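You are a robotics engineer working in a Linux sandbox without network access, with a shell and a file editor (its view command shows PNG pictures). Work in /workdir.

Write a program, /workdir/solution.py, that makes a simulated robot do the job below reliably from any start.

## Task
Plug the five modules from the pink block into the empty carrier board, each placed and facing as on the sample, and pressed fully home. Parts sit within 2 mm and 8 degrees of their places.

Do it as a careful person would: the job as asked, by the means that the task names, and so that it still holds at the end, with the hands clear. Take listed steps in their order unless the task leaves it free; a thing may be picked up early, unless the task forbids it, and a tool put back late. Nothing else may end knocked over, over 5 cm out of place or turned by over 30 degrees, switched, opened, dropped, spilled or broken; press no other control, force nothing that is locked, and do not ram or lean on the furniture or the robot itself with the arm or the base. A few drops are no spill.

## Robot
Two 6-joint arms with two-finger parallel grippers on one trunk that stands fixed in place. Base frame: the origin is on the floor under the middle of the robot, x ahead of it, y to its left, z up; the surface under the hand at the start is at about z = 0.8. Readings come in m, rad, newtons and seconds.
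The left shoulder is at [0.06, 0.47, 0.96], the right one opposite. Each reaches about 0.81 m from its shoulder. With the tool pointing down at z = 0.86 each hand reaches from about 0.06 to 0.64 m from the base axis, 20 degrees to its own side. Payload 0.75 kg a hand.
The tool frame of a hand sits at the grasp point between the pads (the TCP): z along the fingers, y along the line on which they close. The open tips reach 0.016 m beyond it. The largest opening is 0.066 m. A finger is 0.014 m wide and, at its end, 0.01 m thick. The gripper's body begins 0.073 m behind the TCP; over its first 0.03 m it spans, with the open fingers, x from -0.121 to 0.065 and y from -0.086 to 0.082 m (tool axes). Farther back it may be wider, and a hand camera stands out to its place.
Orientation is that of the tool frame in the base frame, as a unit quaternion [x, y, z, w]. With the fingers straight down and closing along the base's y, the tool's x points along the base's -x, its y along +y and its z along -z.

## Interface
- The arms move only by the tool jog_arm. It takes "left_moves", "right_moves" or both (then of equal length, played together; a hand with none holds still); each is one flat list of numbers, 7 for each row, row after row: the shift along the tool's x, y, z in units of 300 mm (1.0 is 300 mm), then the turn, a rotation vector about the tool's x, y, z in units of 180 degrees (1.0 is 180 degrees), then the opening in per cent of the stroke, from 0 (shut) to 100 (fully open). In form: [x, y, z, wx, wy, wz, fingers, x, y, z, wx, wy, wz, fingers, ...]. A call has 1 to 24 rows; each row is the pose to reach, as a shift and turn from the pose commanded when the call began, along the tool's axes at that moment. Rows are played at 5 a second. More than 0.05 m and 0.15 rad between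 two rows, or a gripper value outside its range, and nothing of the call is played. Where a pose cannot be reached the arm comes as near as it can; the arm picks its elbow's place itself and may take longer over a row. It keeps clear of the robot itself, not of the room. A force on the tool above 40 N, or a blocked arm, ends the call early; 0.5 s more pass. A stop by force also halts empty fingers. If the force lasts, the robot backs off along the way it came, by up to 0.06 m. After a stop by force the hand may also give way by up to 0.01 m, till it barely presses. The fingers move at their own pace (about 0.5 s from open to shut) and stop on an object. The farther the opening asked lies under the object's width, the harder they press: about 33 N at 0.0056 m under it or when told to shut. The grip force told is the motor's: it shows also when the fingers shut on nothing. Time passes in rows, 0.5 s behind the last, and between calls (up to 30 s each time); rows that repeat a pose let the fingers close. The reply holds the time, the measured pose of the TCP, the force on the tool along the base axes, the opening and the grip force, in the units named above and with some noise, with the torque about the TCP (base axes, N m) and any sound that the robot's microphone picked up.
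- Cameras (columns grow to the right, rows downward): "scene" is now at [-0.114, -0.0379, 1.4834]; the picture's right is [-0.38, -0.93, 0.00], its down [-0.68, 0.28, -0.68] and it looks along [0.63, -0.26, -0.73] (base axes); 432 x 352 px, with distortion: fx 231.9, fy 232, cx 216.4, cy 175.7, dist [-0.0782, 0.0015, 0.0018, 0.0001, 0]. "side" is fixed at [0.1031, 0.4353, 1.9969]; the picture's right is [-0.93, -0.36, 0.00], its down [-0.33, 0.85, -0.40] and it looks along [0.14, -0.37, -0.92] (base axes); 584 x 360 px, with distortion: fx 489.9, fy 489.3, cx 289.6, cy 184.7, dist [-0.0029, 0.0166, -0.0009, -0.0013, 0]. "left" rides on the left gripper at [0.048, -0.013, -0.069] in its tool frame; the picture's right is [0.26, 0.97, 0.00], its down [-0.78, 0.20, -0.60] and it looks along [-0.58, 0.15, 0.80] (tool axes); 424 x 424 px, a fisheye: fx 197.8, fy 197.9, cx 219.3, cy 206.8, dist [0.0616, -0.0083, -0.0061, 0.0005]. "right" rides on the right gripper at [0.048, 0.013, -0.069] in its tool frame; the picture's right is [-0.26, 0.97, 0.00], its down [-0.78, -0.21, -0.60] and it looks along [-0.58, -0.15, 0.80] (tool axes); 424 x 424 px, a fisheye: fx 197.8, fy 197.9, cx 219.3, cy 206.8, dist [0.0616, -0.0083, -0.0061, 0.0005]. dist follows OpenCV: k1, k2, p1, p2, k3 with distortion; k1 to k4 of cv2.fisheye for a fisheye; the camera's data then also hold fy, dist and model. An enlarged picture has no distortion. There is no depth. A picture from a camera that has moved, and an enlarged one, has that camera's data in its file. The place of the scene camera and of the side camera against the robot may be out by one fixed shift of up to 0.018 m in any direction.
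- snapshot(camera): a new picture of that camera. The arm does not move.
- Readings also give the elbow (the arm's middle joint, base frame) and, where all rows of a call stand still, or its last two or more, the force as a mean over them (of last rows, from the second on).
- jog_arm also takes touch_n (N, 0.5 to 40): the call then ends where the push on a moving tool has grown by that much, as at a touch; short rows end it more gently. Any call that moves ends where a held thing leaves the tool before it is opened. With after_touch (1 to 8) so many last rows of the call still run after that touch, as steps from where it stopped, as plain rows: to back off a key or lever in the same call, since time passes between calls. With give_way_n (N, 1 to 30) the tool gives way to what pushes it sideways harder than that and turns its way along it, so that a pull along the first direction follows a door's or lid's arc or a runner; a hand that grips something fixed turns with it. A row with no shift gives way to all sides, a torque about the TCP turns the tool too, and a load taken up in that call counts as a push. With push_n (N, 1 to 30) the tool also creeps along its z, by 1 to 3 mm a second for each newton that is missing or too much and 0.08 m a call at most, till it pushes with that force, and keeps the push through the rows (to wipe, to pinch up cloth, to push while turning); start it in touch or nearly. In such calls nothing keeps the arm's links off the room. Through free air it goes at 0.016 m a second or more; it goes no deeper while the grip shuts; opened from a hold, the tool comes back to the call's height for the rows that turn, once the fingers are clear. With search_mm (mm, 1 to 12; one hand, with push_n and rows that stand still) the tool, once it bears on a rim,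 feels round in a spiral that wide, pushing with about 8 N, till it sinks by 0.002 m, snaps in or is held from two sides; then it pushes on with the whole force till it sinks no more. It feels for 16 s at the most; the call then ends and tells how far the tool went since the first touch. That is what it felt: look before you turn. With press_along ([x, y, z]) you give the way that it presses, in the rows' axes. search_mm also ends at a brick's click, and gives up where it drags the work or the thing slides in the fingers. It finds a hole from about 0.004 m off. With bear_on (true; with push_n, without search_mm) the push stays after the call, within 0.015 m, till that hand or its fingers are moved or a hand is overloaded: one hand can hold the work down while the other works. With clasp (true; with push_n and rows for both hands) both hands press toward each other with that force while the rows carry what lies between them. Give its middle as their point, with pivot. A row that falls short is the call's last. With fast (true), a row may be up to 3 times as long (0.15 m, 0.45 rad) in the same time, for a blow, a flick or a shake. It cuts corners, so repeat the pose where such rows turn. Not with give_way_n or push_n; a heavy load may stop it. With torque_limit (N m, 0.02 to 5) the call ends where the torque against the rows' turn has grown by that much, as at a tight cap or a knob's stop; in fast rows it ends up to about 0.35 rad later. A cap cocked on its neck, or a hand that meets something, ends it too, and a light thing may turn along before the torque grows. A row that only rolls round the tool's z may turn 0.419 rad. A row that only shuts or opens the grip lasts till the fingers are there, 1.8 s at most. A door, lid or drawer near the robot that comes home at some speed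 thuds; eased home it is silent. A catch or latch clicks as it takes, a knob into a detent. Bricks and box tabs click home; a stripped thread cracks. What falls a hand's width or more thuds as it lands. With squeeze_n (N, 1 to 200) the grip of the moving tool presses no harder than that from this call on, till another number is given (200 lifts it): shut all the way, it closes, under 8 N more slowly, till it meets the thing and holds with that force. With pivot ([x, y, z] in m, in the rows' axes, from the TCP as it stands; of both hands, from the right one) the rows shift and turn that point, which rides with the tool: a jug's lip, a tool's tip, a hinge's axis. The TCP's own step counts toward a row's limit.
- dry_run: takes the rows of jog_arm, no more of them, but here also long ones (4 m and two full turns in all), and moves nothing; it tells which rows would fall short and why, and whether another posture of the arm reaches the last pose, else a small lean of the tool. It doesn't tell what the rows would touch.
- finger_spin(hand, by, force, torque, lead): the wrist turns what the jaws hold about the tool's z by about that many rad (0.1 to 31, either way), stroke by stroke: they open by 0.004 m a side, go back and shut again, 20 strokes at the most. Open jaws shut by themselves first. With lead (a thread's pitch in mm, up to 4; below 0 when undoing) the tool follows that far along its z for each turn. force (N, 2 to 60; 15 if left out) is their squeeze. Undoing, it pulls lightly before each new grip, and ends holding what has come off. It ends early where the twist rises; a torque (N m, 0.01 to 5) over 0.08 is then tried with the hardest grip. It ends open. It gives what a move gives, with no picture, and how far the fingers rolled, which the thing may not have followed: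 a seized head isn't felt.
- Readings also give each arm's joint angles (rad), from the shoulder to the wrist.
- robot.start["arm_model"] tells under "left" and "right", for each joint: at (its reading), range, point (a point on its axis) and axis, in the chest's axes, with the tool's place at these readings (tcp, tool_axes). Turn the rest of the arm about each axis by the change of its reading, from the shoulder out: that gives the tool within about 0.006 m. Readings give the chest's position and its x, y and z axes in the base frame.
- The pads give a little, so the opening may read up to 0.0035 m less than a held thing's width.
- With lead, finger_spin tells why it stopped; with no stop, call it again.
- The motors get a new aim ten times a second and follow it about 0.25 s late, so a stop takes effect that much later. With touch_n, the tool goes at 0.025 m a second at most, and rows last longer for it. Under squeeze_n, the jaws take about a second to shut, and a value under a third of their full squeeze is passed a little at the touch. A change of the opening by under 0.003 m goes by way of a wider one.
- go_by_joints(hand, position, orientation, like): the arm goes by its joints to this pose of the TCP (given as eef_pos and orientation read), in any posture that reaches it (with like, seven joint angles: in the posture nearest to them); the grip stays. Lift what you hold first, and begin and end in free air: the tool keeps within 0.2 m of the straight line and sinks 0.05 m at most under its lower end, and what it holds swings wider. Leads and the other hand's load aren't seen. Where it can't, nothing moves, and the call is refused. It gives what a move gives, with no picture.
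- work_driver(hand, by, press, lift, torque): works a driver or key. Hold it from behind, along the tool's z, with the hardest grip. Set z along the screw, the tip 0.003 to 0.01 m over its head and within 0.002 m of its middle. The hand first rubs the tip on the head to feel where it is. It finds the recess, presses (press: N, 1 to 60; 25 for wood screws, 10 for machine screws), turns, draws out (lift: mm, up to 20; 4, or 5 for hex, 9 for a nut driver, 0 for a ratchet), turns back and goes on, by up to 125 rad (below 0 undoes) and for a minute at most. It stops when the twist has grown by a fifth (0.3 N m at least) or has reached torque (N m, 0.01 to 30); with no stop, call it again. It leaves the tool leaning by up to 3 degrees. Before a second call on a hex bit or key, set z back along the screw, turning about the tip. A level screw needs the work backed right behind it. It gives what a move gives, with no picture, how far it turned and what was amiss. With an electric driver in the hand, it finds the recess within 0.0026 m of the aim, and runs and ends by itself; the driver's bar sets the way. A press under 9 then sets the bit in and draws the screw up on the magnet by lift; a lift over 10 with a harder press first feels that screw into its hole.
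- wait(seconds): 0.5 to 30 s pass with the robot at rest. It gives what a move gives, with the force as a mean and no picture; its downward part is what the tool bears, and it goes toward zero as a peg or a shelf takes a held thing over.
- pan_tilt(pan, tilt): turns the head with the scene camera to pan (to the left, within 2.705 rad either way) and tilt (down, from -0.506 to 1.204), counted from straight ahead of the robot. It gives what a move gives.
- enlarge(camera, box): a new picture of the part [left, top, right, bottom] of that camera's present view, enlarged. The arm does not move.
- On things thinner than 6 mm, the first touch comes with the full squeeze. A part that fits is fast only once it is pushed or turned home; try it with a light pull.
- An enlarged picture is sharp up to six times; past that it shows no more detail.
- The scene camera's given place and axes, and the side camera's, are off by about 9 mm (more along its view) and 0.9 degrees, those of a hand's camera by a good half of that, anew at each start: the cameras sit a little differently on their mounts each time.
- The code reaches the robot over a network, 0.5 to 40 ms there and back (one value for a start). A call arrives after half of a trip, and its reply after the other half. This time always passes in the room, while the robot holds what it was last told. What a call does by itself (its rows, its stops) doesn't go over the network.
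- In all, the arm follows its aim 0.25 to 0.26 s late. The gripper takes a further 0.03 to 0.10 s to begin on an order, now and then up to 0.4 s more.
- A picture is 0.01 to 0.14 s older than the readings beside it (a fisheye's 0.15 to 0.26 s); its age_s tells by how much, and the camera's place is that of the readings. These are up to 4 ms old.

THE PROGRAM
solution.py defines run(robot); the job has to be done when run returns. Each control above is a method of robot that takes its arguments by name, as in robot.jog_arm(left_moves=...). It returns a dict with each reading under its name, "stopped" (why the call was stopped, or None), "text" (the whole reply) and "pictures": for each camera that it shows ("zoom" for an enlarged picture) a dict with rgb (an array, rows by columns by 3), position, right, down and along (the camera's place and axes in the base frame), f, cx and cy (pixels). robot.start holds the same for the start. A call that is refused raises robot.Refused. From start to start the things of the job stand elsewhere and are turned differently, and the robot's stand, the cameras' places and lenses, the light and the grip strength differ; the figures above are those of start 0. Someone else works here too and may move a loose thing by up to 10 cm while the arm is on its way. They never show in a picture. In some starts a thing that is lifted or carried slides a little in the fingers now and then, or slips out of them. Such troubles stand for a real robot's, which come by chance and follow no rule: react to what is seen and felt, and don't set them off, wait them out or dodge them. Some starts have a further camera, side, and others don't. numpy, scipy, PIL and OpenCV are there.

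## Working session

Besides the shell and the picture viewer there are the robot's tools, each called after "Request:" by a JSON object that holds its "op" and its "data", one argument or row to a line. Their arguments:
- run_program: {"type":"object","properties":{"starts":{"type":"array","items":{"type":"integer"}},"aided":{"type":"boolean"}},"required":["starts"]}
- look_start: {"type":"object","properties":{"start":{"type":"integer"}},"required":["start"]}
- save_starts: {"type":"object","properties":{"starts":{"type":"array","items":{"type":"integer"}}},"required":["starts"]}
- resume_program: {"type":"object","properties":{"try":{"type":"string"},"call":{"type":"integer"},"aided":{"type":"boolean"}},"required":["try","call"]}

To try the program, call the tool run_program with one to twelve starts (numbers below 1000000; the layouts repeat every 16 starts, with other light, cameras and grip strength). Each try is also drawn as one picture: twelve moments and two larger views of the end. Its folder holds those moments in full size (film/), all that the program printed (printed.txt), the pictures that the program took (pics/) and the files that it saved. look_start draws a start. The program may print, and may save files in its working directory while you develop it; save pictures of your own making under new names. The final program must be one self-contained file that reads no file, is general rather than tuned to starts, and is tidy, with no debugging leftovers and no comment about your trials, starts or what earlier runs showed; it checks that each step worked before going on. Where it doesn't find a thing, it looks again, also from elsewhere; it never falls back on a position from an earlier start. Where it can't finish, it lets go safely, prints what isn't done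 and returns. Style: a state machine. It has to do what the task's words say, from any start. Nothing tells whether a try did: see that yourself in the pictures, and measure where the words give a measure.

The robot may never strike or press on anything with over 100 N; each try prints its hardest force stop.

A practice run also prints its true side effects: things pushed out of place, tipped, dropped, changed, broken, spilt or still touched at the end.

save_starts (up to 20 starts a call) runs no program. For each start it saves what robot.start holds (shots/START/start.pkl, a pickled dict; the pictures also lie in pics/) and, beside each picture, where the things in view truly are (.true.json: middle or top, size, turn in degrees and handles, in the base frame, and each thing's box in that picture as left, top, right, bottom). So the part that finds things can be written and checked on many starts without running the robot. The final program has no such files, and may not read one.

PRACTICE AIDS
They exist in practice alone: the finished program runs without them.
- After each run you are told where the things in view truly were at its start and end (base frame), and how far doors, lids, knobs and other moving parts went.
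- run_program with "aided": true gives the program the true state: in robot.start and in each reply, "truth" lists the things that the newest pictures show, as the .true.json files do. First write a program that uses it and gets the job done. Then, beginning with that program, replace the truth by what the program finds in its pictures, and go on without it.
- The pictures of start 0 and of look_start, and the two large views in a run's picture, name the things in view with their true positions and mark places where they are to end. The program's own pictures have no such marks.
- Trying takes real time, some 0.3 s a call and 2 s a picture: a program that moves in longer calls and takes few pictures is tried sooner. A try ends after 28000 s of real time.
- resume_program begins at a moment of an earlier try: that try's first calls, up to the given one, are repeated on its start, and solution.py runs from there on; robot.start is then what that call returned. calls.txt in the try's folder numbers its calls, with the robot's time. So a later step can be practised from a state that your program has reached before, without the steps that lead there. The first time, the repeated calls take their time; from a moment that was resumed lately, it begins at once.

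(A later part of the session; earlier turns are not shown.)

```bash
cd /workdir; ls -R runs/002_start0; cat runs/002_start0/calls.txt; cut -c1-700 runs/002_start0/printed.txt
```

```text
runs/002_start0:
calls.txt
film
film.png
pics
printed.txt
solution.py

runs/002_start0/film:
00_0s.png
01_0s.png
02_0s.png
03_0s.png
04_0s.png
05_0s.png
06_3s.png
07_3s.png
08_3s.png
09_3s.png
10_3s.png
11_3s.png

runs/002_start0/pics:
000_left.json
000_left.png
000_right.json
000_right.png
000_scene.json
000_scene.png
000_side.json
000_side.png
001_zoom.json
001_zoom.png
002_zoom.json
002_zoom.png
003_zoom.json
003_zoom.png
004_zoom.json
004_zoom.png
005_zoom.json
005_zoom.png
007_left.json
007_left.png
008_zoom.json
008_zoom.png
1 0.1 s enlarge
2 0.1 s enlarge
3 0.1 s enlarge
4 0.1 s enlarge
5 0.2 s enlarge
6 1.4 s jog_arm
7 1.4 s snapshot
8 1.4 s enlarge
9 2.9 s wait
10 2.9 s dry_run
['Refused', '__class__', '__delattr__', '__dict__', '__dir__', '__doc__', '__eq__', '__firstlineno__', '__format__', '__ge__', '__getattr__', '__getattribute__', '__getstate__', '__gt__', '__hash__', '__init__', '__init_subclass__', '__le__', '__lt__', '__module__', '__ne__', '__new__', '__reduce__', '__reduce_ex__', '__repr__', '__setattr__', '__sizeof__', '__static_attributes__', '__str__', '__subclasshook__', '__weakref__', '_answer', '_n', 'start']
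/workdir/runs/002_start0
[{'name': 'purple controller module', 'centre': [0.34, -0.213, 0.808], 'size': [0.052, 0.022, 0.015], 'yaw': -92.0, 'tilt': 0, 'foot_top_z': [0.8, 0.815]}, {'name': 'green radio module', 'centre': [0.286, -0.076, 0.808], 'size': [0.032, 0.018, 0.015], 'yaw': 161.0, 'tilt': 0, 'foot_top_z': [0.8, 0.815]}, {'name': 'red thumbstick module', 'centre': [0.41, -0.169, 0.819], 'size': [0.028, 0.03, 0.038], 'yaw': 124.0, 'tilt': 0, 'foot_top_z': [0.8, 0.838]}, {'name': 'blue screen module', 'centre': [0.292, -0.011, 0.807], 'size': [0.032, 0.03, 0.015], 'yaw': -132.0, 'tilt': 0, 'foot_top_z': [0.8, 0.815]}, {'name': 'yellow keypad module', 'centre': [0.487, -0.026, 0.81], 'size': [0.03, 0.03, 0.02],
2.73 times; it has an f, cx and cy of its own
{'zoom': {'position': array([0.3017, 0.0455, 1.0833]), 'right': array([-0.2571,  0.9663,  0.0156]), 'down': array([0.7799, 0.1979, 0.5937]), 'along': array([ 0.5706,  0.1648, -0.8045]), 'f': 540.7, 'cx': 173.5, 'cy': 497.3, 'age_s': 0.192, 'rgb': (424, 424, 3)}}
t: 1.4
left_eef_pos: [0.3497, 0.0586, 0.9314]
left_orientation: [0.001, 1.0, 0.002, 0.0]
left_force: [4.0, -5.4, 5.2]
left_ft_torque: [0.26, 0.11, -0.02]
left_finger_gap: 0.0661
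left_grasp_force: 0.0
left_joint angles: [0.958, 0.553, 0.0, 1.194, -0.002, 1.398, 0.956]
left_elbow: [0.1792, 0.2966, 1.1825]
right_eef_pos: [0.294, -0.1987, 1.1116]
right_orientation: [-0.001, 1.0, -0.004, -0.002]
right_force: [1.8, 2.2, 2.1]
right_ft_torque: [-0.07, 0.16, 0.03]
right_finger_gap: 0.0661
right_grasp_force: 0.2
right_joint angles: [0.86, 0.017, 0.0, 1.379, -0.003, 1.756, 0.859]
right_elbow: [0.0986, -0.421, 1.259]
left joints allow a turn about the tool's z of: [4.014, -2.094]
chest position: [-0.0, 0.0001, 0.96]
chest axes: [[1.0, 0.0, 0.0], [0.0, 1.0, 0.0], [0.0, 0.0, 1.0]]
head pan, tilt: [-0.387, 0.824]
dict_keys(['stopped', 'text', 't', 'left_eef_pos', 'left_orientation', 'left_force', 'left_ft_torque', 'left_finger_gap', 'left_grasp_force', 'left_joint angles', 'left_elbow', 'right_eef_pos', 'right_orientation', 'right_force', 'right_ft_torque', 'right_finger_gap', 'right_grasp_force', 'right_joint angles', 'right_elbow', "left joints allow a turn about the tool's z of", 'chest position', 'chest axes', 'head pan, tilt', 'truth', 'pictures'])
{}
taken
t: 2.9
left_eef_pos: [0.349, 0.0592, 0.9295]
left_orientation: [0.001, 1.0, 0.003, -0.001]
left_force: [3.2, -4.8, 4.4]
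left_mean force: [4.07, -5.27, 5.0]
left_ft_torque: [0.26, 0.17, -0.02]
left_finger_gap: 0.0661
left_grasp_force: 0.1
left_joint angles: [0.958, 0.555, 0.0, 1.199, -0.002, 1.395, 0.956]
left_elbow: [0.1792, 0.2966, 1.1825]
right_eef_pos: [0.294, -0.1987, 1.1116]
right_orientation: [-0.001, 1.0, -0.004, -0.002]
right_force: [1.4, 1.6, 0.7]
right_mean force: [1.91, 2.01, 2.34]
right_ft_torque: [-0.1, 0.16, 0.02]
right_finger_gap: 0.0661
right_grasp_force: 0.0
right_joint angles: [0.862, 0.017, 0.0, 1.379, -0.003, 1.756, 0.859]
right_elbow: [0.0986, -0.421, 1.259]
chest position: [-0.0, 0.0001, 0.96]
chest axes: [[1.0, 0.0, 0.0], [0.0, 1.0, 0.0], [0.0, 0.0, 1.0]]
head pan, tilt: [-0.387, 0.824]
{'stopped': None, 'text': 'every row is in reach', 'every row is in reach': '', 'truth': [{'name': 'purple controller module', 'centre': [0.34, -0.213, 0.808], 'size': [0.052, 0.022, 0.015], 'yaw': -92.0, 'tilt': 0, 'foot_top_z': [0.8, 0.815]}, {'name': 'green radio module', 'centre': [0.286, -0.076, 0.808], 'size': [0.032, 0.018, 0.015], 'yaw': 161.0, 'tilt': 0, 'foot_top_z': [0.8, 0.815]}, {'name': 'red thumbstick module', 'centre': [0.41, -0.169, 0.819], 'size': [0.028, 0.03, 0.038], 'yaw': 124.0, 'tilt': 0, 'foot_top_z': [0.8, 0.838]}, {'name': 'blue screen module', 'centre': [0.292, -0.011, 0.807], 'size': [0.032, 0.03, 0.015], 'yaw': -132.0, 'tilt': 0, 'foot_top_z': [0.8, 0.815]}, {'na
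```

View /workdir/runs/002_start0/film.png

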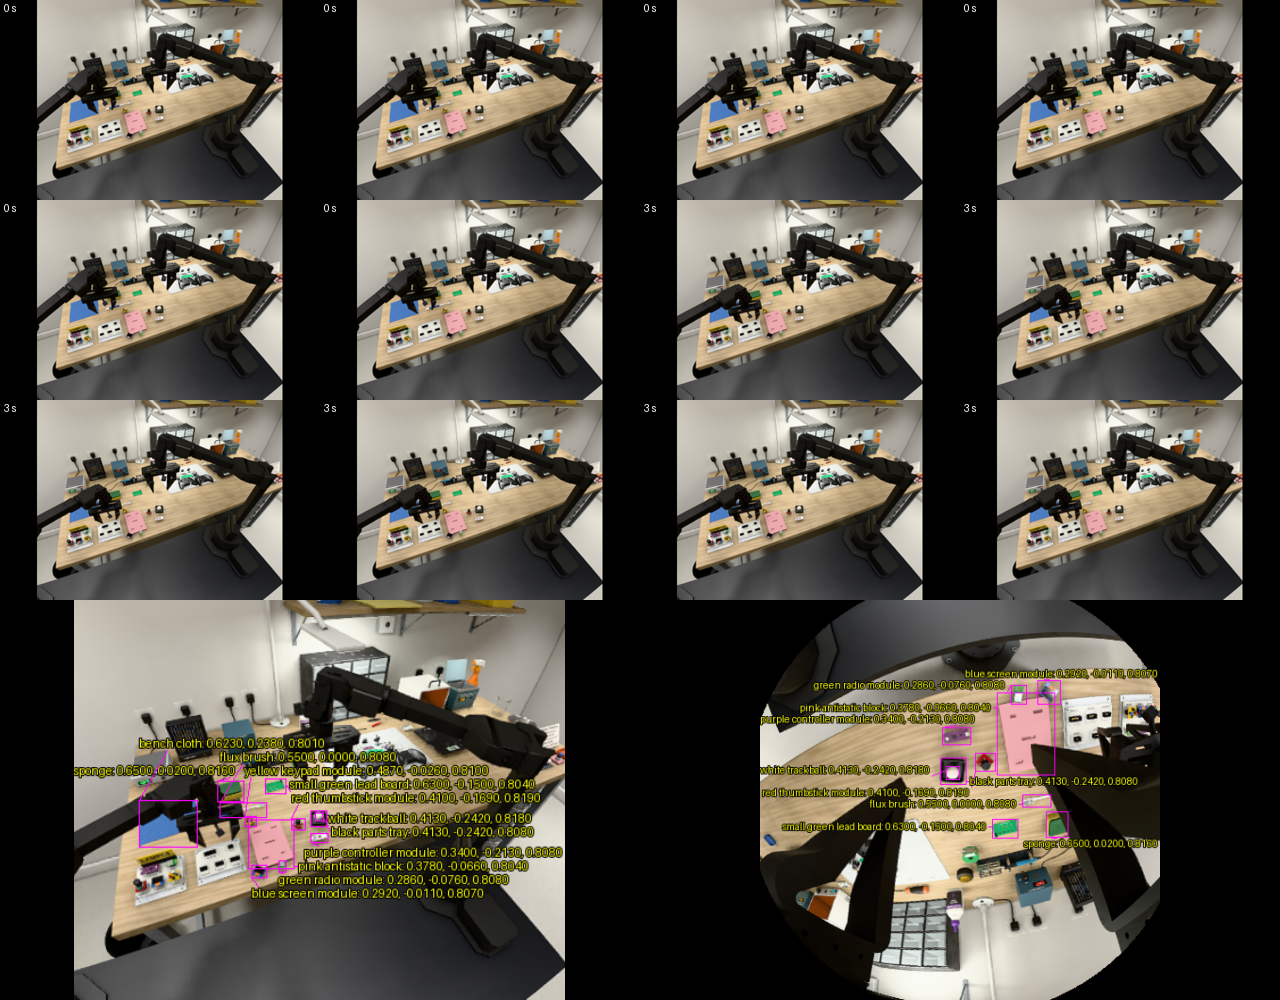

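```bash
cd /workdir; cat > tile.py <<'EOF'
import sys
from PIL import Image, ImageDraw
out=sys.argv[1]; cols=int(sys.argv[2]); sc=float(sys.argv[3]); fs=sys.argv[4:]
ims=[Image.open(f).convert('RGB') for f in fs]
ims=[i.resize((int(i.width*sc),int(i.height*sc)),Image.LANCZOS) for i in ims]
w=max(i.width for i in ims); h=max(i.height for i in ims)
W=Image.new('RGB',(w*min(cols,len(ims)),h*((len(ims)+cols-1)//cols)))
d=ImageDraw.Draw(W)
for k,i in enumerate(ims):
    W.paste(i,(w*(k%cols),h*(k//cols))); d.text((w*(k%cols)+3,h*(k//cols)+3),fs[k].split('/')[-1][:-4],fill=(255,0,255))
W.save(out)
EOF
python3 tile.py v/t.png 3 1.3 runs/002_start0/pics/00[1-5]_zoom.png runs/002_start0/pics/008_zoom.png; cat runs/002_start0/pics/00[1-5]_zoom.json
```

```text
{"position": [0.3017, 0.0455, 1.0833], "right": [-0.2571, 0.9663, 0.0156], "down": [0.7799, 0.1979, 0.5937], "along": [0.5706, 0.1648, -0.8045], "f": 540.7, "cx": 173.5, "cy": 497.3, "age_s": 0.192}{"position": [0.3017, 0.0455, 1.0833], "right": [-0.2571, 0.9663, 0.0156], "down": [0.7799, 0.198, 0.5937], "along": [0.5706, 0.1648, -0.8045], "f": 489.6, "cx": -128.1, "cy": 390.2, "age_s": 0.212}{"position": [0.3017, 0.0455, 1.0833], "right": [-0.2571, 0.9663, 0.0156], "down": [0.7799, 0.1979, 0.5937], "along": [0.5706, 0.1648, -0.8045], "f": 207.7, "cx": 445.3, "cy": 445.3, "age_s": 0.189}{"position": [0.1031, 0.4353, 1.9969], "right": [-0.9321, -0.3622, 0.0], "down": [-0.3321, 0.8545, -0.3993], "along": [0.1446, -0.3722, -0.9168], "f": 1951.1, "cx": 608.8, "cy": -180.8, "age_s": 0.087}{"position": [-0.114, -0.0379, 1.4834], "right": [-0.378, -0.9258, 0.0], "down": [-0.6792, 0.2773, -0.6796], "along": [0.6292, -0.2569, -0.7336], "f": 997.8, "cx": 855.0, "cy": -106.0, "age_s": 0.088}
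```

View /workdir/v/t.png

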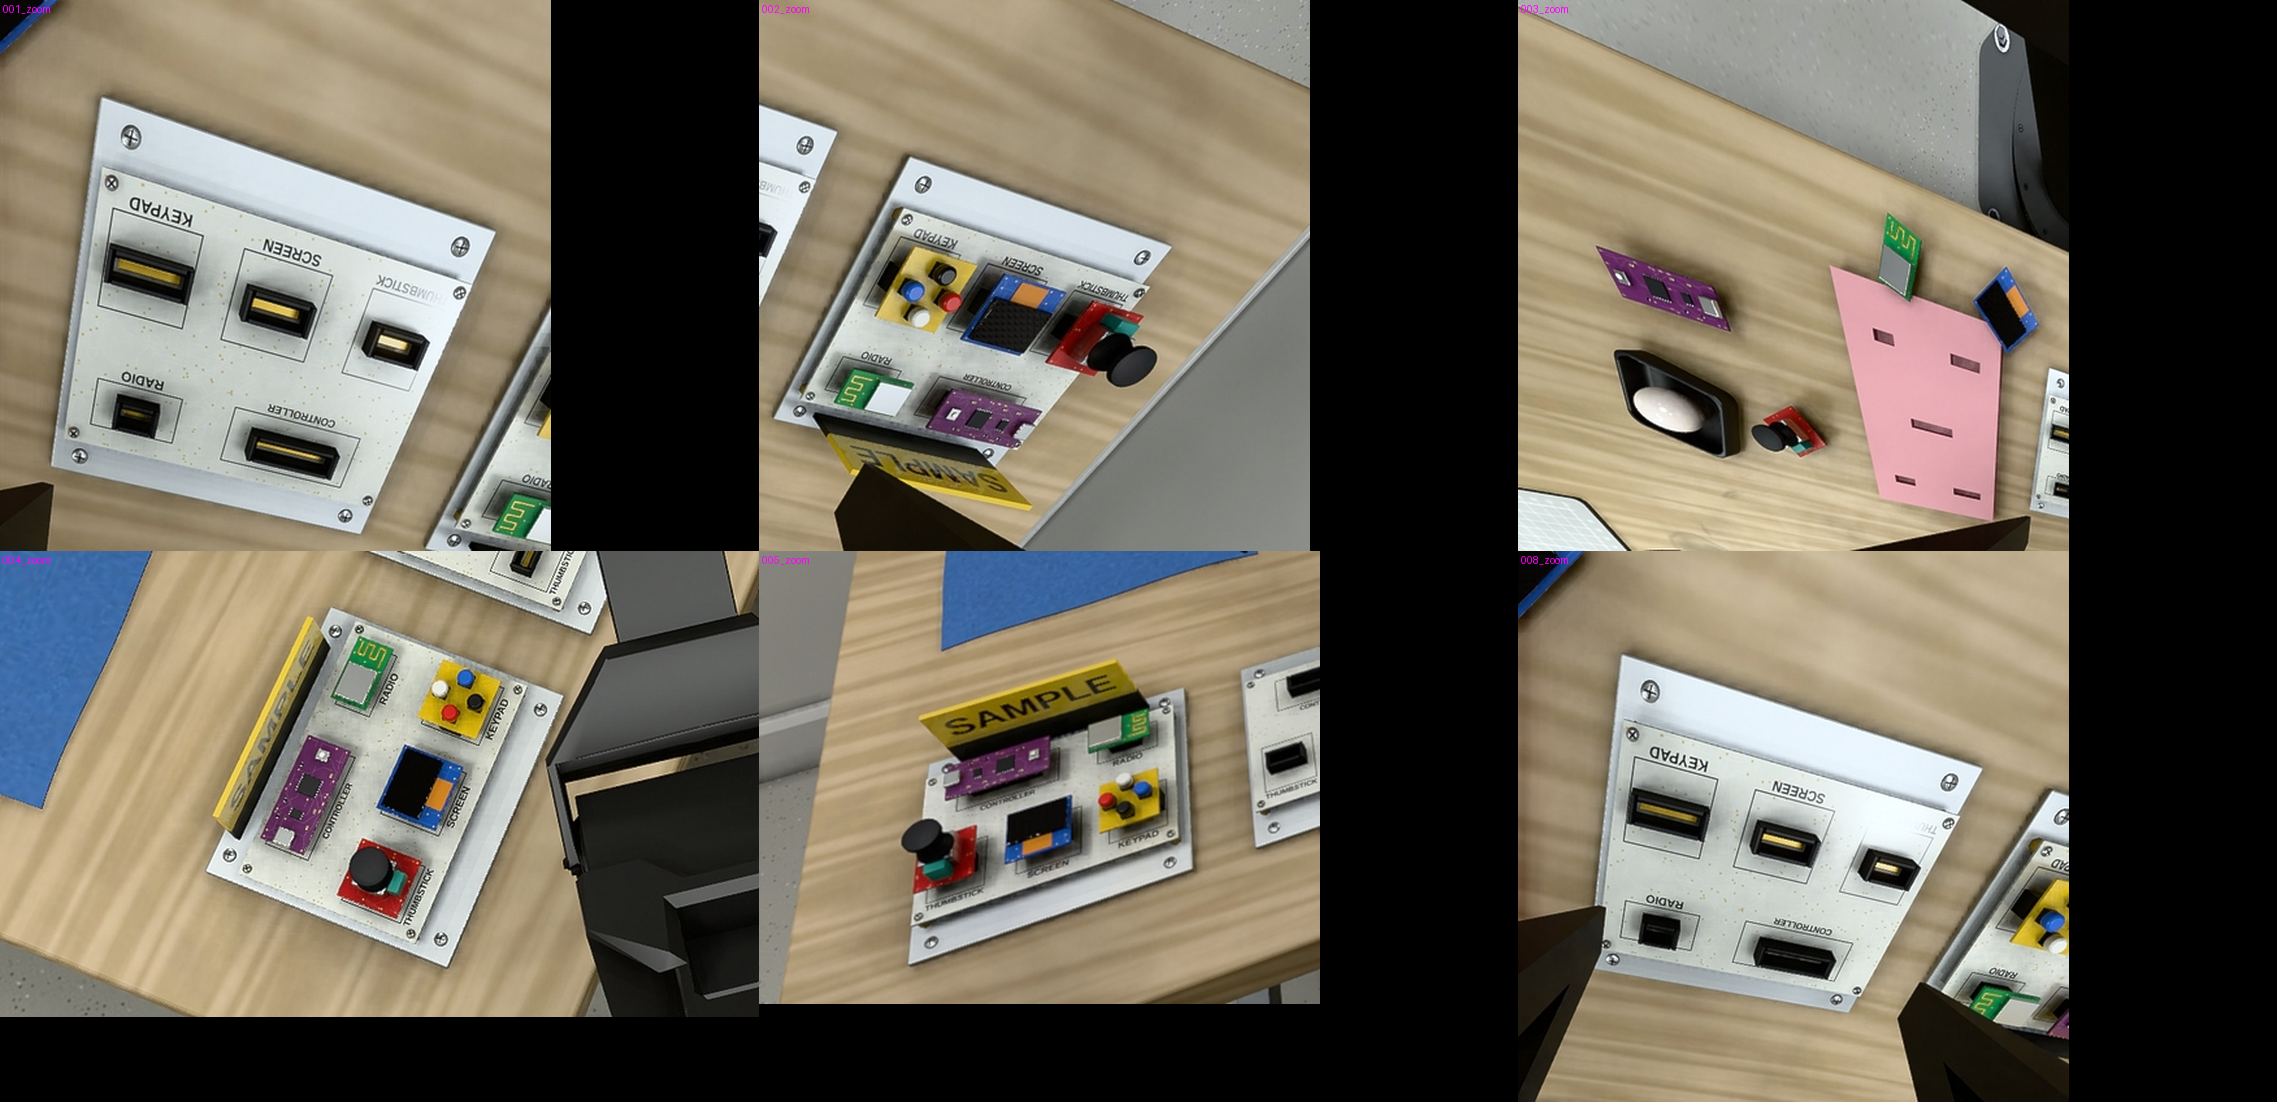

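```bash
mkdir -p /workdir/dev && cd /workdir && cat > dev/lib.py <<'EOF'
import numpy as np, cv2, pickle, math
from scipy.spatial.transform import Rotation as Rot
np.set_printoptions(precision=4,suppress=True,linewidth=200)
def T_(R=np.eye(3),p=(0,0,0)):
    T=np.eye(4);T[:3,:3]=R;T[:3,3]=p;return T
def inv(T): return T_(T[:3,:3].T,-T[:3,:3].T@T[:3,3])
def rv(v): return cv2.Rodrigues(np.asarray(v,float))[0]
def lg(R): return Rot.from_matrix(R).as_rotvec()
def ap(T,P): return np.asarray(P,float)@T[:3,:3].T+T[:3,3]
DOWN=np.diag([-1.,1,-1])
def down(p,yaw=0,pitch=0,roll=0):
    return T_(rv([0,0,np.radians(yaw)])@DOWN@rv([0,np.radians(pitch),0])@rv([np.radians(roll),0,0]),p)
def camT(pic):
    R=np.array([pic['right'],pic['down'],pic['along']],float).T
    u,_,vt=np.linalg.svd(R); return T_(u@vt,pic['position'])
def proj(pic,Pc):
    Pc=np.atleast_2d(Pc); f=pic['f']; fy=pic.get('fy',f); m=pic.get('model')
    if m=='fisheye':
        r=np.hypot(Pc[:,0],Pc[:,1])+1e-12; th=np.arctan2(r,Pc[:,2]);k=pic['dist']
        s=th*(1+k[0]*th**2+k[1]*th**4+k[2]*th**6+k[3]*th**8)/r
        x,y=Pc[:,0]*s,Pc[:,1]*s
    else:
        x,y=Pc[:,0]/Pc[:,2],Pc[:,1]/Pc[:,2]
        if m=='radial':
            k=pic['dist'];r2=x*x+y*y;g=1+k[0]*r2+k[1]*r2*r2+k[4]*r2**3
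            x,y=x*g+2*k[2]*x*y+k[3]*(r2+2*x*x),y*g+k[2]*(r2+2*y*y)+2*k[3]*x*y
    return np.c_[f*x+pic['cx'],fy*y+pic['cy']]
class Kin:
    J=[0,1,3,4,5,6]
    def __init__(s,m,chest=(0,0,0.96)):
        s.q0=np.array(m['at'])[s.J];s.rng=np.array(m['range'])[s.J]
        s.P=np.array(m['point'])[s.J]+chest;s.A=np.array(m['axis'])[s.J];s.A/=np.linalg.norm(s.A,axis=1)[:,None]
        u,_,vt=np.linalg.svd(np.array(m['tool_axes']).T)
        s.T0=T_(u@vt,np.array(m['tcp'])+chest)
    def fk(s,q,jac=False):
        T=np.eye(4);ax=[];pt=[]
        for i in range(6):
            ax.append(T[:3,:3]@s.A[i]);pt.append(ap(T,s.P[i]))
            R=rv(s.A[i]*(q[i]-s.q0[i]));T=T@T_(R,s.P[i]-R@s.P[i])
        T=T@s.T0
        if not jac: return T
        ax=np.array(ax);return T,np.r_[np.cross(ax,T[:3,3]-np.array(pt)).T,ax.T]
    def ik(s,T,q):
        q=np.array(q,float)
        for i in range(60):
            C,J=s.fk(q,True);e=np.r_[T[:3,3]-C[:3,3],lg(T[:3,:3]@C[:3,:3].T)]
            if np.abs(e).max()<1e-7:break
            d=np.linalg.solve(J.T@J+1e-6*np.eye(6),J.T@e);q+=d*min(1,0.3/np.abs(d).max())
        return q
class Bot:
    def __init__(s,robot):
        s.robot=robot;s.r=robot.start;s.log=[];s.cams={c:{k:v for k,v in p.items() if k!='rgb'} for c,p in robot.start['pictures'].items()}
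        s.cmd={h:s.pose(h) for h in('left','right')};s.grip={'left':100,'right':100}
        s.kin={h:Kin(robot.start['arm_model'][h]) for h in s.cmd} if 'arm_model' in robot.start else None
        s.mount={h:inv(s.pose(h))@camT(s.cams[h]) for h in s.cmd if h in s.cams}
        s.log.append(('start',{},robot.start,dict(s.cmd),''))
    def pose(s,h,r=None):
        r=r or s.r;return T_(Rot.from_quat(r[h+'_orientation']).as_matrix(),r[h+'_eef_pos'])
    def q(s,h): return np.array(s.r[h+'_joint angles'])[Kin.J]
    def call(s,name,tag='',**k):
        r=getattr(s.robot,name)(**k)
        if 'left_eef_pos' in r:s.r=r
        s.log.append((name,k,r,dict(s.cmd),tag));return r
    def rows(s,h,Ts,grips=None,tag='',**k):
        grips=grips or [s.grip[h]]*len(Ts);r=None
        for i in range(0,len(Ts),24):
            rows=[]
            for T,g in zip(Ts[i:i+24],grips[i:i+24]):
                D=inv(s.cmd[h])@T;rows+=list(D[:3,3]/0.3)+list(lg(D[:3,:3])/np.pi)+[g]
            s.cmd[h]=T;s.grip[h]=g
            r=s.call('jog_arm',tag=tag,**{h+'_moves':[float(x) for x in rows]},**k)
            if r['stopped']:print('STOP',r['stopped']);break
        return r
    def path(s,A,B,step=0.03,turn=0.12):
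        d=B[:3,3]-A[:3,3];w=lg(A[:3,:3].T@B[:3,:3]);n=max(1,math.ceil(max(np.linalg.norm(d)/step,np.linalg.norm(w)/turn)))
        return [T_(A[:3,:3]@rv(w*i/n),A[:3,3]+d*i/n) for i in range(1,n+1)]
    def go(s,h,*Ts,grip=None,hold=1,step=0.03,**k):
        P=[];A=s.cmd[h]
        for T in Ts:P+=s.path(A,T,step);A=T
        P+=[A]*hold
        if grip is not None:s.grip[h]=grip
        return s.rows(h,P,**k)
    def zoom(s,h,p,rad,tag='',tool=False):
        C=camT(s.cams[h]) if h not in s.mount else s.pose(h)@s.mount[h]
        if tool:p=ap(s.pose(h),p)
        c=ap(inv(C),p);n=c/np.linalg.norm(c);a=np.cross(n,[0,1,0]);a/=np.linalg.norm(a);b=np.cross(n,a)
        t=np.linspace(0,2*np.pi,16)[:,None];uv=proj(s.cams[h],c+rad*(np.cos(t)*a+np.sin(t)*b))
        H,W=s.robot.start['pictures'][h]['rgb'].shape[:2] if h in s.robot.start['pictures'] else (424,424)
        box=[int(max(0,uv[:,0].min())),int(max(0,uv[:,1].min())),int(min(W,uv[:,0].max()+1)),int(min(H,uv[:,1].max()+1))]
        r=s.call('enlarge',tag=tag,camera=h,box=box);r['pictures']['zoom']['cam']=h;return r['pictures']['zoom']
    def snap(s,h,tag=''): return s.call('snapshot',tag=tag,camera=h)['pictures'][h]
    def aim(s,h,p,dist,az,el,roll=0):
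        """tool pose that puts the camera at dist from p, seen from azimuth az and elevation el, looking at p"""
        az,el=np.radians([az,el]);d=np.array([np.cos(az)*np.cos(el),np.sin(az)*np.cos(el),np.sin(el)])
        z=-d;x=np.array([np.sin(az),-np.cos(az),0]);y=np.cross(z,x)
        return T_(np.c_[x,y,z]@rv([0,0,np.radians(roll)]),np.array(p)+dist*d)@inv(s.mount[h])
    def save(s,n='log.pkl'): pickle.dump(s.log,open(n,'wb'))
EOF
cat > solution.py <<'EOF'
import sys; sys.path.insert(0,'/workdir/dev')
from lib import *
def run(robot):
    b=Bot(robot)
    try: go(b)
    finally: b.save()
def go(b):
    h='left'
    print(b.mount)
    b.go('right',down([0.25,-0.35,1.08]))
    C=np.array([0.378,0.085,0.81]); S=C+[0,0.16,0]
    for nm,c in (('carrier',C),('sample',S)):
        for yaw,pitch,z in ((0,0,0.91),(0,20,0.90),(-90,0,0.90),(-90,20,0.90),(-170,10,0.90),(0,10,0.95),(80,10,0.90),(0,0,0.92)):
            T=down(c,yaw,pitch); 
            # put the camera's axis through c
            Cm=T@b.mount[h]; al=Cm[:3,2]; off=Cm[:3,3]-T[:3,3]
            d=(z+off[2]-c[2])/-al[2]
            d0=al*0.6+np.array([0,0,-1])*0.4
            T[:3,3]=c-d0*(z+off[2]-c[2])/-d0[2]-off
            r=b.go(h,T,hold=4)
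            print(nm,yaw,pitch,T[:3,3],r['left_eef_pos'],r['left_joint angles'],r['left_force'])
            b.zoom(h,c,0.085,tag=nm)
            if nm=='sample' and (yaw,pitch) in((0,20),(-90,0),(-170,10),(80,10)):
                for dx,dy in ((-0.022,-0.042),(-0.022,0),(-0.022,0.042),(0.03,-0.038),(0.03,0.022)):
                    b.zoom(h,c+[dx,dy,0.012],0.034,tag='sm')
    b.snap(h)
EOF
```

```text
(no output)
```

Request:
{"op": "run_program", "data": {
  "starts": [0]
}}

```text
start 0: the program ran to its end; ended at 59 s after 56 calls; force stops 0; side effects: none; picture: runs/003_start0/film.png
truly, at the start (base frame, m): purple controller module middle [0.34, -0.213, 0.808], turned -92.0 degrees; green radio module middle [0.286, -0.076, 0.808], turned 161.0 degrees; red thumbstick module middle [0.41, -0.169, 0.819], turned 124.0 degrees; blue screen module middle [0.292, -0.011, 0.807], turned -132.0 degrees; yellow keypad module middle [0.487, -0.026, 0.81], turned -149.0 degrees; pink antistatic block middle [0.378, -0.066, 0.804], turned -90.0 degrees; flux brush middle [0.55, 0.0, 0.808], turned -90.0 degrees; white trackball middle [0.413, -0.242, 0.818], turned -110.0 degrees; black parts tray middle [0.413, -0.242, 0.808], turned -110.0 degrees; sponge middle [0.65, 0.02, 0.816]; bench cloth middle [0.623, 0.238, 0.801]; small green lead board middle [0.63, -0.15, 0.804], turned -90.0 degrees
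truly, at the end (base frame, m): purple controller module middle [0.34, -0.213, 0.808], turned -92.0 degrees; green radio module middle [0.286, -0.076, 0.808], turned 161.0 degrees; red thumbstick module middle [0.41, -0.169, 0.819], turned 124.0 degrees; blue screen module middle [0.292, -0.011, 0.807], turned -132.0 degrees; yellow keypad module middle [0.487, -0.026, 0.81], turned -149.0 degrees; bench cloth middle [0.623, 0.238, 0.801]; flux brush middle [0.55, 0.0, 0.808], turned -90.0 degrees; white trackball middle [0.413, -0.242, 0.818], turned -110.0 degrees; pink antistatic block middle [0.378, -0.066, 0.804], turned -90.0 degrees; black parts tray middle [0.413, -0.242, 0.808], turned -110.0 degrees; sponge middle [0.65, 0.02, 0.816]
{'left': array([[ 0.257 , -0.7752, -0.5771,  0.048 ],
       [ 0.9664,  0.2049,  0.1551, -0.0128],
       [-0.0019, -0.5976,  0.8018, -0.0692],
       [ 0.    ,  0.    ,  0.    ,  1.    ]]), 'right': array([[-0.2554, -0.7754, -0.5776,  0.0476],
       [ 0.9668, -0.2054, -0.1519,  0.0124],
       [-0.0009, -0.5972,  0.8021, -0.0694],
       [ 0.    ,  0.    ,  0.    ,  1.    ]])}
carrier 0 0 [0.3595 0.0799 0.91  ] [0.3581, 0.0786, 0.9035] [0.92, 0.545, 0.0, 1.306, 0.002, 1.306, 0.915] [9.8, -14.5, 0.2]
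carrier 0 20 [0.371  0.0813 0.9   ] [0.3697, 0.0814, 0.9051] [0.799, 0.731, 0.0, 1.007, 0.246, 1.639, 0.78] [-16.8, 16.8, -2.7]
carrier -90 0 [0.374  0.0996 0.9   ] [0.3741, 0.1004, 0.8887] [0.867, 0.543, 0.0, 1.36, -0.002, 1.262, -0.7] [13.9, -16.5, -1.5]
carrier -90 20 [0.3743 0.092  0.9   ] [0.3754, 0.0929, 0.9053] [0.953, 0.749, 0.0, 0.977, -0.197, 1.695, -0.611] [-13.7, 20.5, -2.7]
carrier -170 10 [0.3878 0.0906 0.9   ] [0.3872, 0.0905, 0.8889] [0.922, 0.541, 0.0, 1.372, -0.173, 1.175, -1.983] [12.5, -17.2, -1.8]
carrier 0 10 [0.3535 0.0762 0.95  ] [0.3536, 0.0751, 0.9384] [0.876, 0.611, 0.0, 1.086, 0.136, 1.585, 0.862] [11.0, -12.8, -1.5]
carrier 80 10 [0.3799 0.0738 0.9   ] [0.38, 0.0751, 0.8896] [0.836, 0.55, 0.0, 1.354, 0.15, 1.157, 2.178] [12.2, -12.9, -2.9]
carrier 0 0 [0.3555 0.0788 0.92  ] [0.3565, 0.0799, 0.9086] [0.922, 0.536, 0.0, 1.302, 0.0, 1.323, 0.93] [12.4, -15.5, -0.9]
sample 0 0 [0.3595 0.2399 0.91  ] [0.3584, 0.2388, 0.9031] [0.658, 0.192, 0.0, 1.866, 0.003, 1.101, 0.653] [12.4, -11.4, -1.0]
sample 0 20 [0.371  0.2413 0.9   ] [0.3694, 0.241, 0.9038] [0.541, 0.38, 0.0, 1.62, 0.187, 1.435, 0.487] [-12.9, 6.2, -0.2]
sample -90 0 [0.374  0.2596 0.9   ] [0.3728, 0.2585, 0.894] [0.592, 0.206, 0.0, 1.88, 0.005, 1.072, -0.977] [10.3, -8.7, -4.0]
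sample -90 20 [0.3743 0.252  0.9   ] [0.3735, 0.2526, 0.9034] [0.735, 0.328, 0.0, 1.702, -0.251, 1.346, -0.752] [-10.1, 10.0, -1.4]
sample -170 10 [0.3878 0.2506 0.9   ] [0.3878, 0.249, 0.8944] [0.654, 0.188, 0.0, 1.913, -0.152, 0.939, -2.229] [9.3, -7.5, -4.8]
sample 0 10 [0.3535 0.2362 0.95  ] [0.3532, 0.2355, 0.9433] [0.62, 0.222, 0.0, 1.689, 0.106, 1.395, 0.581] [11.7, -8.8, -1.5]
sample 80 10 [0.3799 0.2338 0.9   ] [0.3796, 0.2336, 0.8952] [0.55, 0.222, 0.0, 1.864, 0.206, 1.011, 1.831] [12.3, -7.9, -0.9]
sample 0 0 [0.3555 0.2388 0.92  ] [0.356, 0.2396, 0.9144] [0.658, 0.164, 0.0, 1.862, 0.007, 1.127, 0.656] [13.4, -9.5, -1.8]
```

```bash
cd /workdir; ls runs/003_start0/pics/*zoom.png | tr '\n' ' '; python3 tile.py v/t.png 4 1.1 $(ls runs/003_start0/pics/*zoom.png | head -12); python3 tile.py v/t2.png 4 1.1 $(ls runs/003_start0/pics/*zoom.png | tail -n +13 | head -12);  python3 tile.py v/t3.png 4 1.1 $(ls runs/003_start0/pics/*zoom.png | tail -n +25)
```

```text
runs/003_start0/pics/003_zoom.png runs/003_start0/pics/006_zoom.png runs/003_start0/pics/008_zoom.png runs/003_start0/pics/011_zoom.png runs/003_start0/pics/013_zoom.png runs/003_start0/pics/017_zoom.png runs/003_start0/pics/020_zoom.png runs/003_start0/pics/022_zoom.png runs/003_start0/pics/025_zoom.png runs/003_start0/pics/027_zoom.png runs/003_start0/pics/028_zoom.png runs/003_start0/pics/029_zoom.png runs/003_start0/pics/030_zoom.png runs/003_start0/pics/031_zoom.png runs/003_start0/pics/032_zoom.png runs/003_start0/pics/035_zoom.png runs/003_start0/pics/036_zoom.png runs/003_start0/pics/037_zoom.png runs/003_start0/pics/038_zoom.png runs/003_start0/pics/039_zoom.png runs/003_start0/pics/040_zoom.png runs/003_start0/pics/042_zoom.png runs/003_start0/pics/045_zoom.png runs/003_start0/pics/046_zoom.png runs/003_start0/pics/047_zoom.png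 runs/003_start0/pics/048_zoom.png runs/003_start0/pics/049_zoom.png runs/003_start0/pics/050_zoom.png runs/003_start0/pics/054_zoom.png runs/003_start0/pics/057_zoom.png runs/003_start0/pics/058_zoom.png runs/003_start0/pics/059_zoom.png runs/003_start0/pics/060_zoom.png runs/003_start0/pics/061_zoom.png runs/003_start0/pics/062_zoom.png runs/003_start0/pics/064_zoom.png 
```

View /workdir/v/t.png

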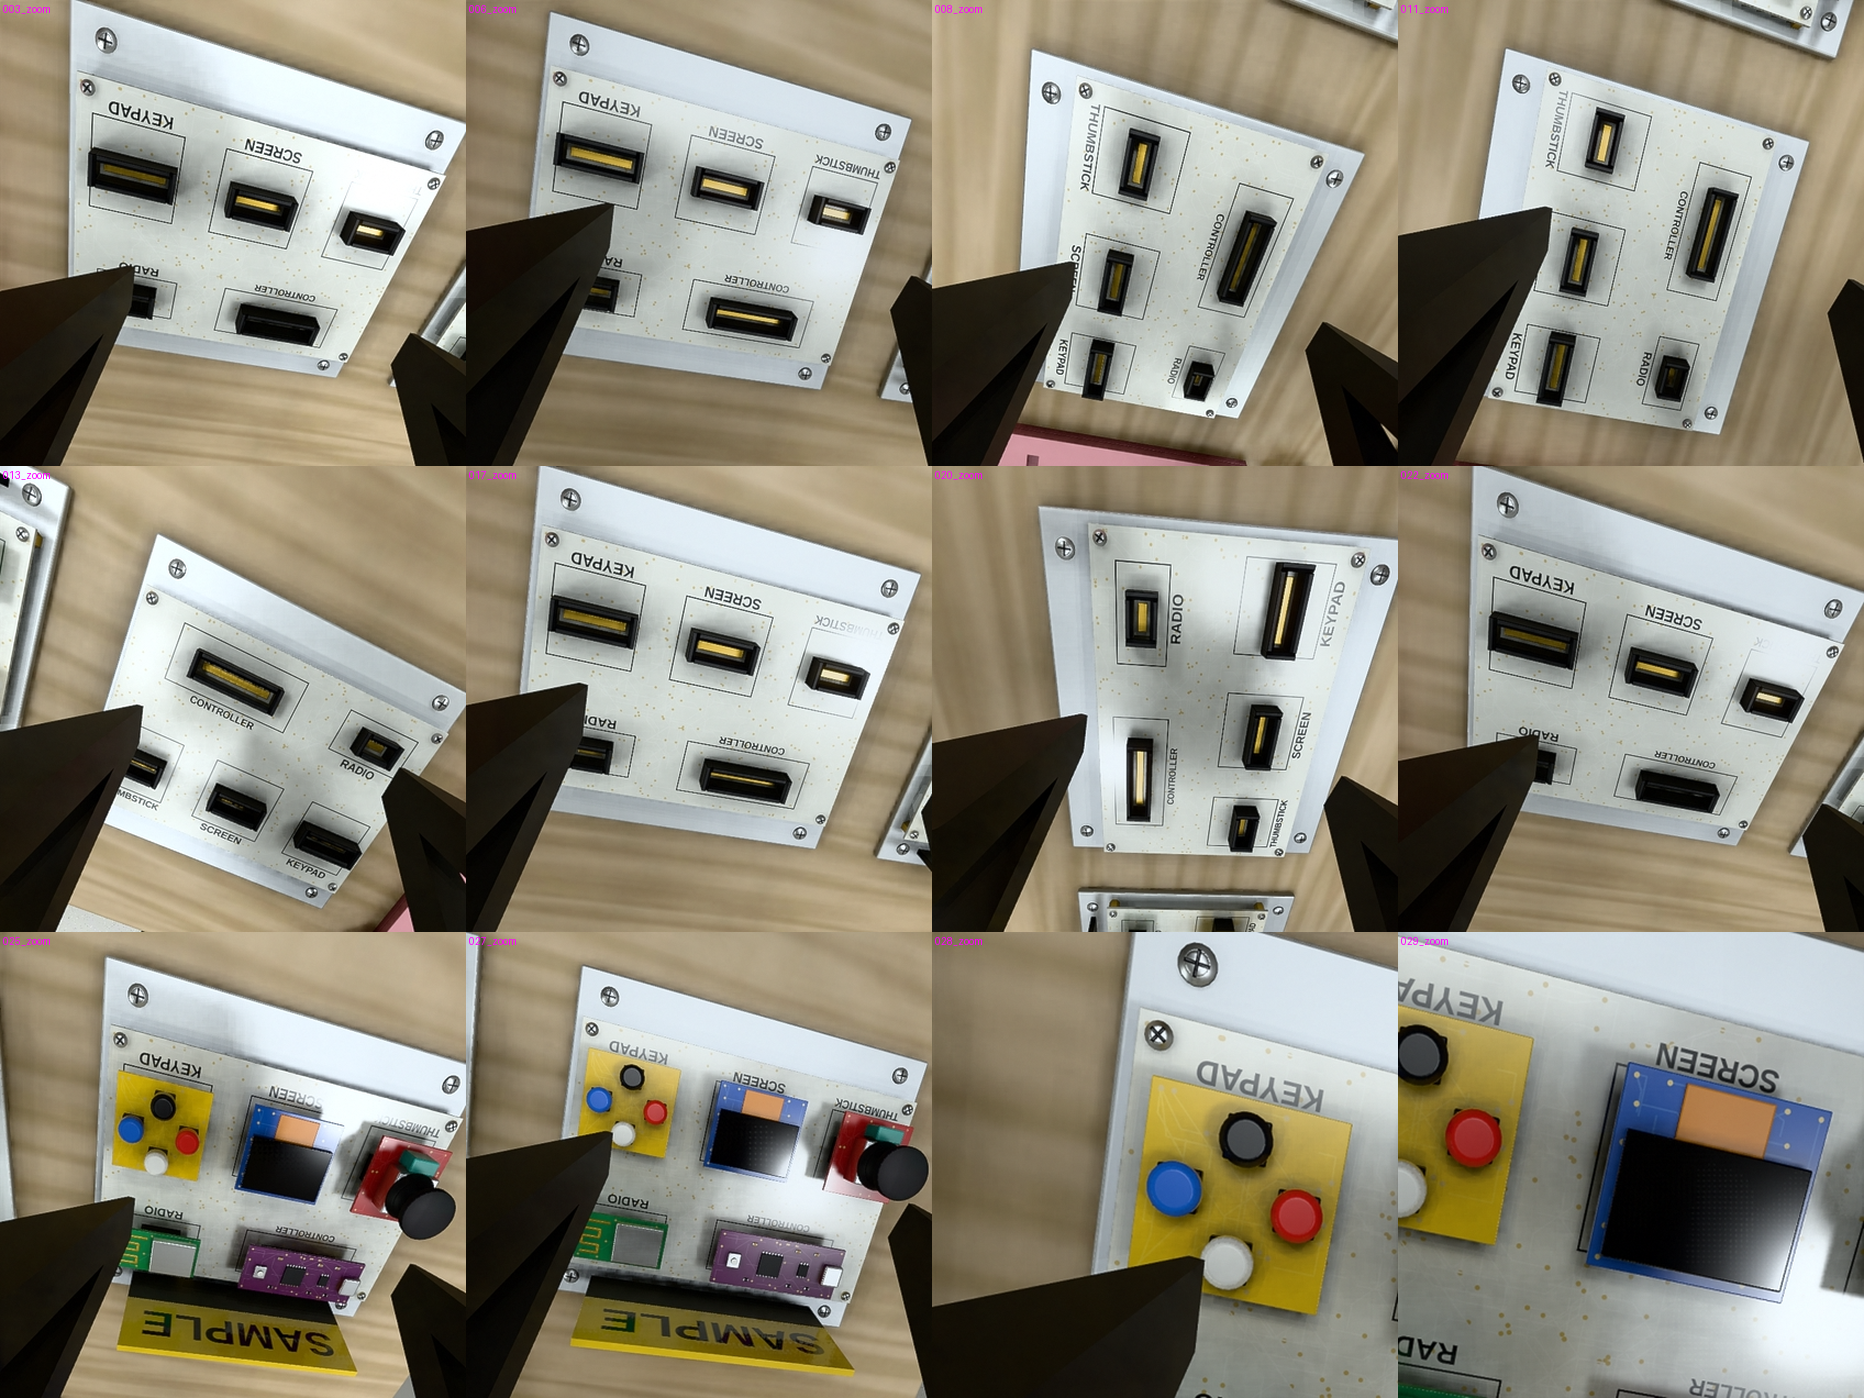

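View /workdir/v/t2.png

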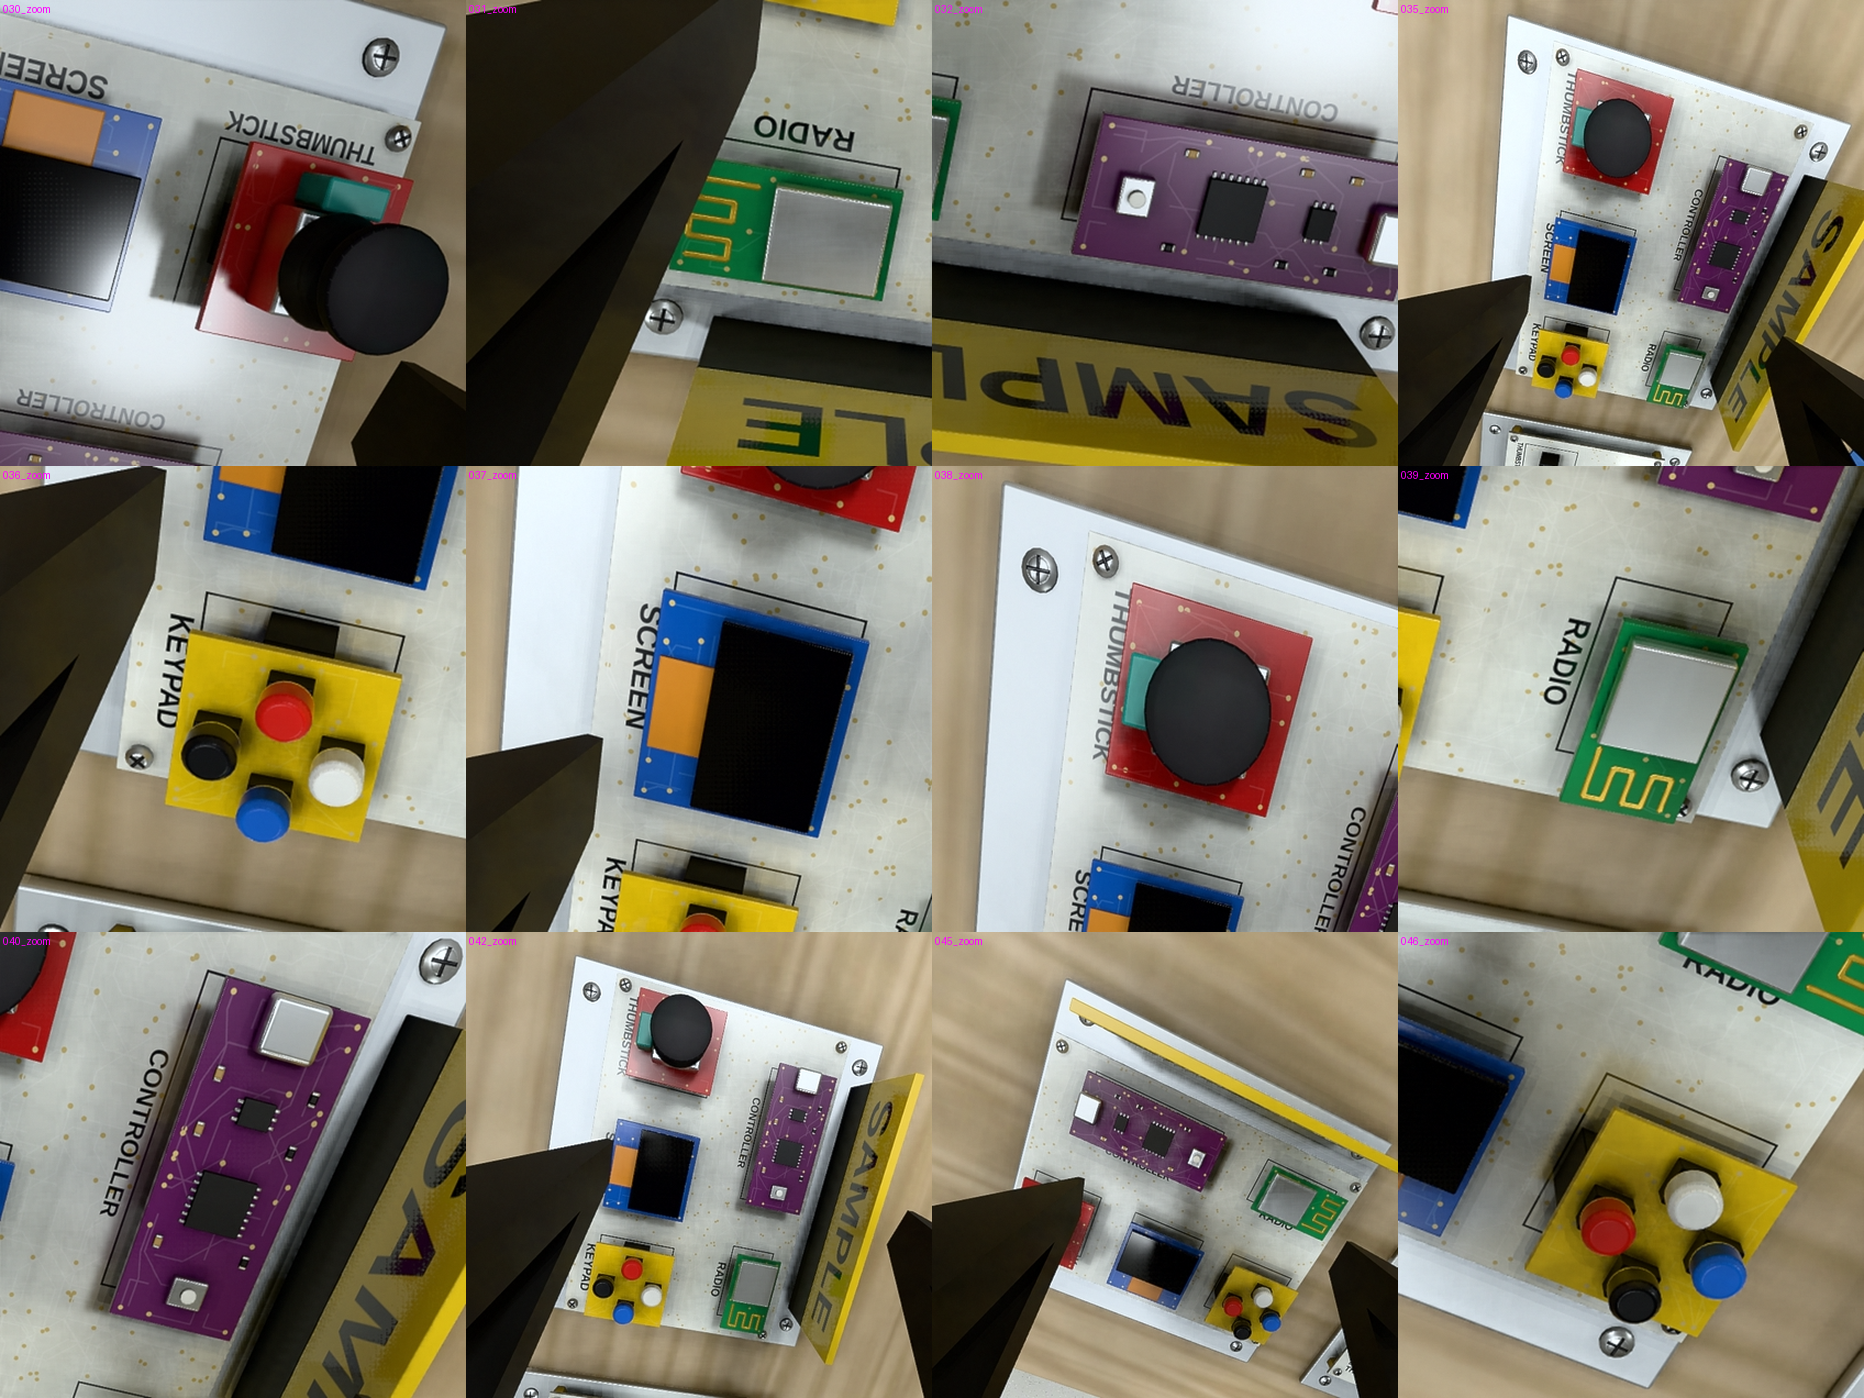

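```bash
cd /workdir; cat > solution.py <<'EOF'
import sys; sys.path.insert(0,'/workdir/dev')
from lib import *
def run(robot):
    b=Bot(robot)
    try: go(b)
    finally: b.save()
def go(b):
    tr={t['name'].split()[0]:np.array(t['centre']) for t in robot_truth(b) if 'module' in t['name']}
    print(tr)
    # low views with the left camera
    b.go('right',down([0.25,-0.35,1.08]))
    h='left'
    C=np.array([0.378,0.085,0.81])
    for T in (down([0.42,0.10,0.86],-60,35),down([0.44,0.18,0.86],-50,38),down([0.30,0.12,0.86],-80,38)):
        r=b.go(h,T_(T[:3,:3],T[:3,3]+[0,0,0.04]),T,hold=3); print(r['left_eef_pos'],r['left_joint angles'])
        b.snap(h)
        for k in ('yellow','blue','green'): b.zoom(h,tr[k],0.035,tag=k)
    b.go(h,down([0.33,0.2,1.0]))
    h='right'
    for T in (down([0.30,-0.28,0.86],50,38),down([0.36,-0.31,0.865],75,38),down([0.26,-0.2,0.86],40,38),down([0.26,-0.13,0.86],70,38)):
        r=b.go(h,T_(T[:3,:3],T[:3,3]+[0,0,0.04]),T,hold=3); print(r['right_eef_pos'],r['right_joint angles'])
        b.snap(h)
        for k in ('purple','red','green','blue'): b.zoom(h,tr[k],0.035,tag=k)
    # fingers
    b.go(h,down([0.35,-0.42,0.95],20,0))
    b.go('left',down([0.378,0.085,0.95],-30,0))
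    for h in ('left','right'):
      for g in (100,60,30,0):
        r=b.rows(h,[b.cmd[h]]*4,[g]*4); print(r[h+'_finger_gap'],r[h+'_grasp_force'])
        b.zoom(h,[0,0,0.005],0.02+0.032*g/100,tool=True,tag='fing')
def robot_truth(b): return b.robot.start['truth']
EOF
```

```text
(no output)
```

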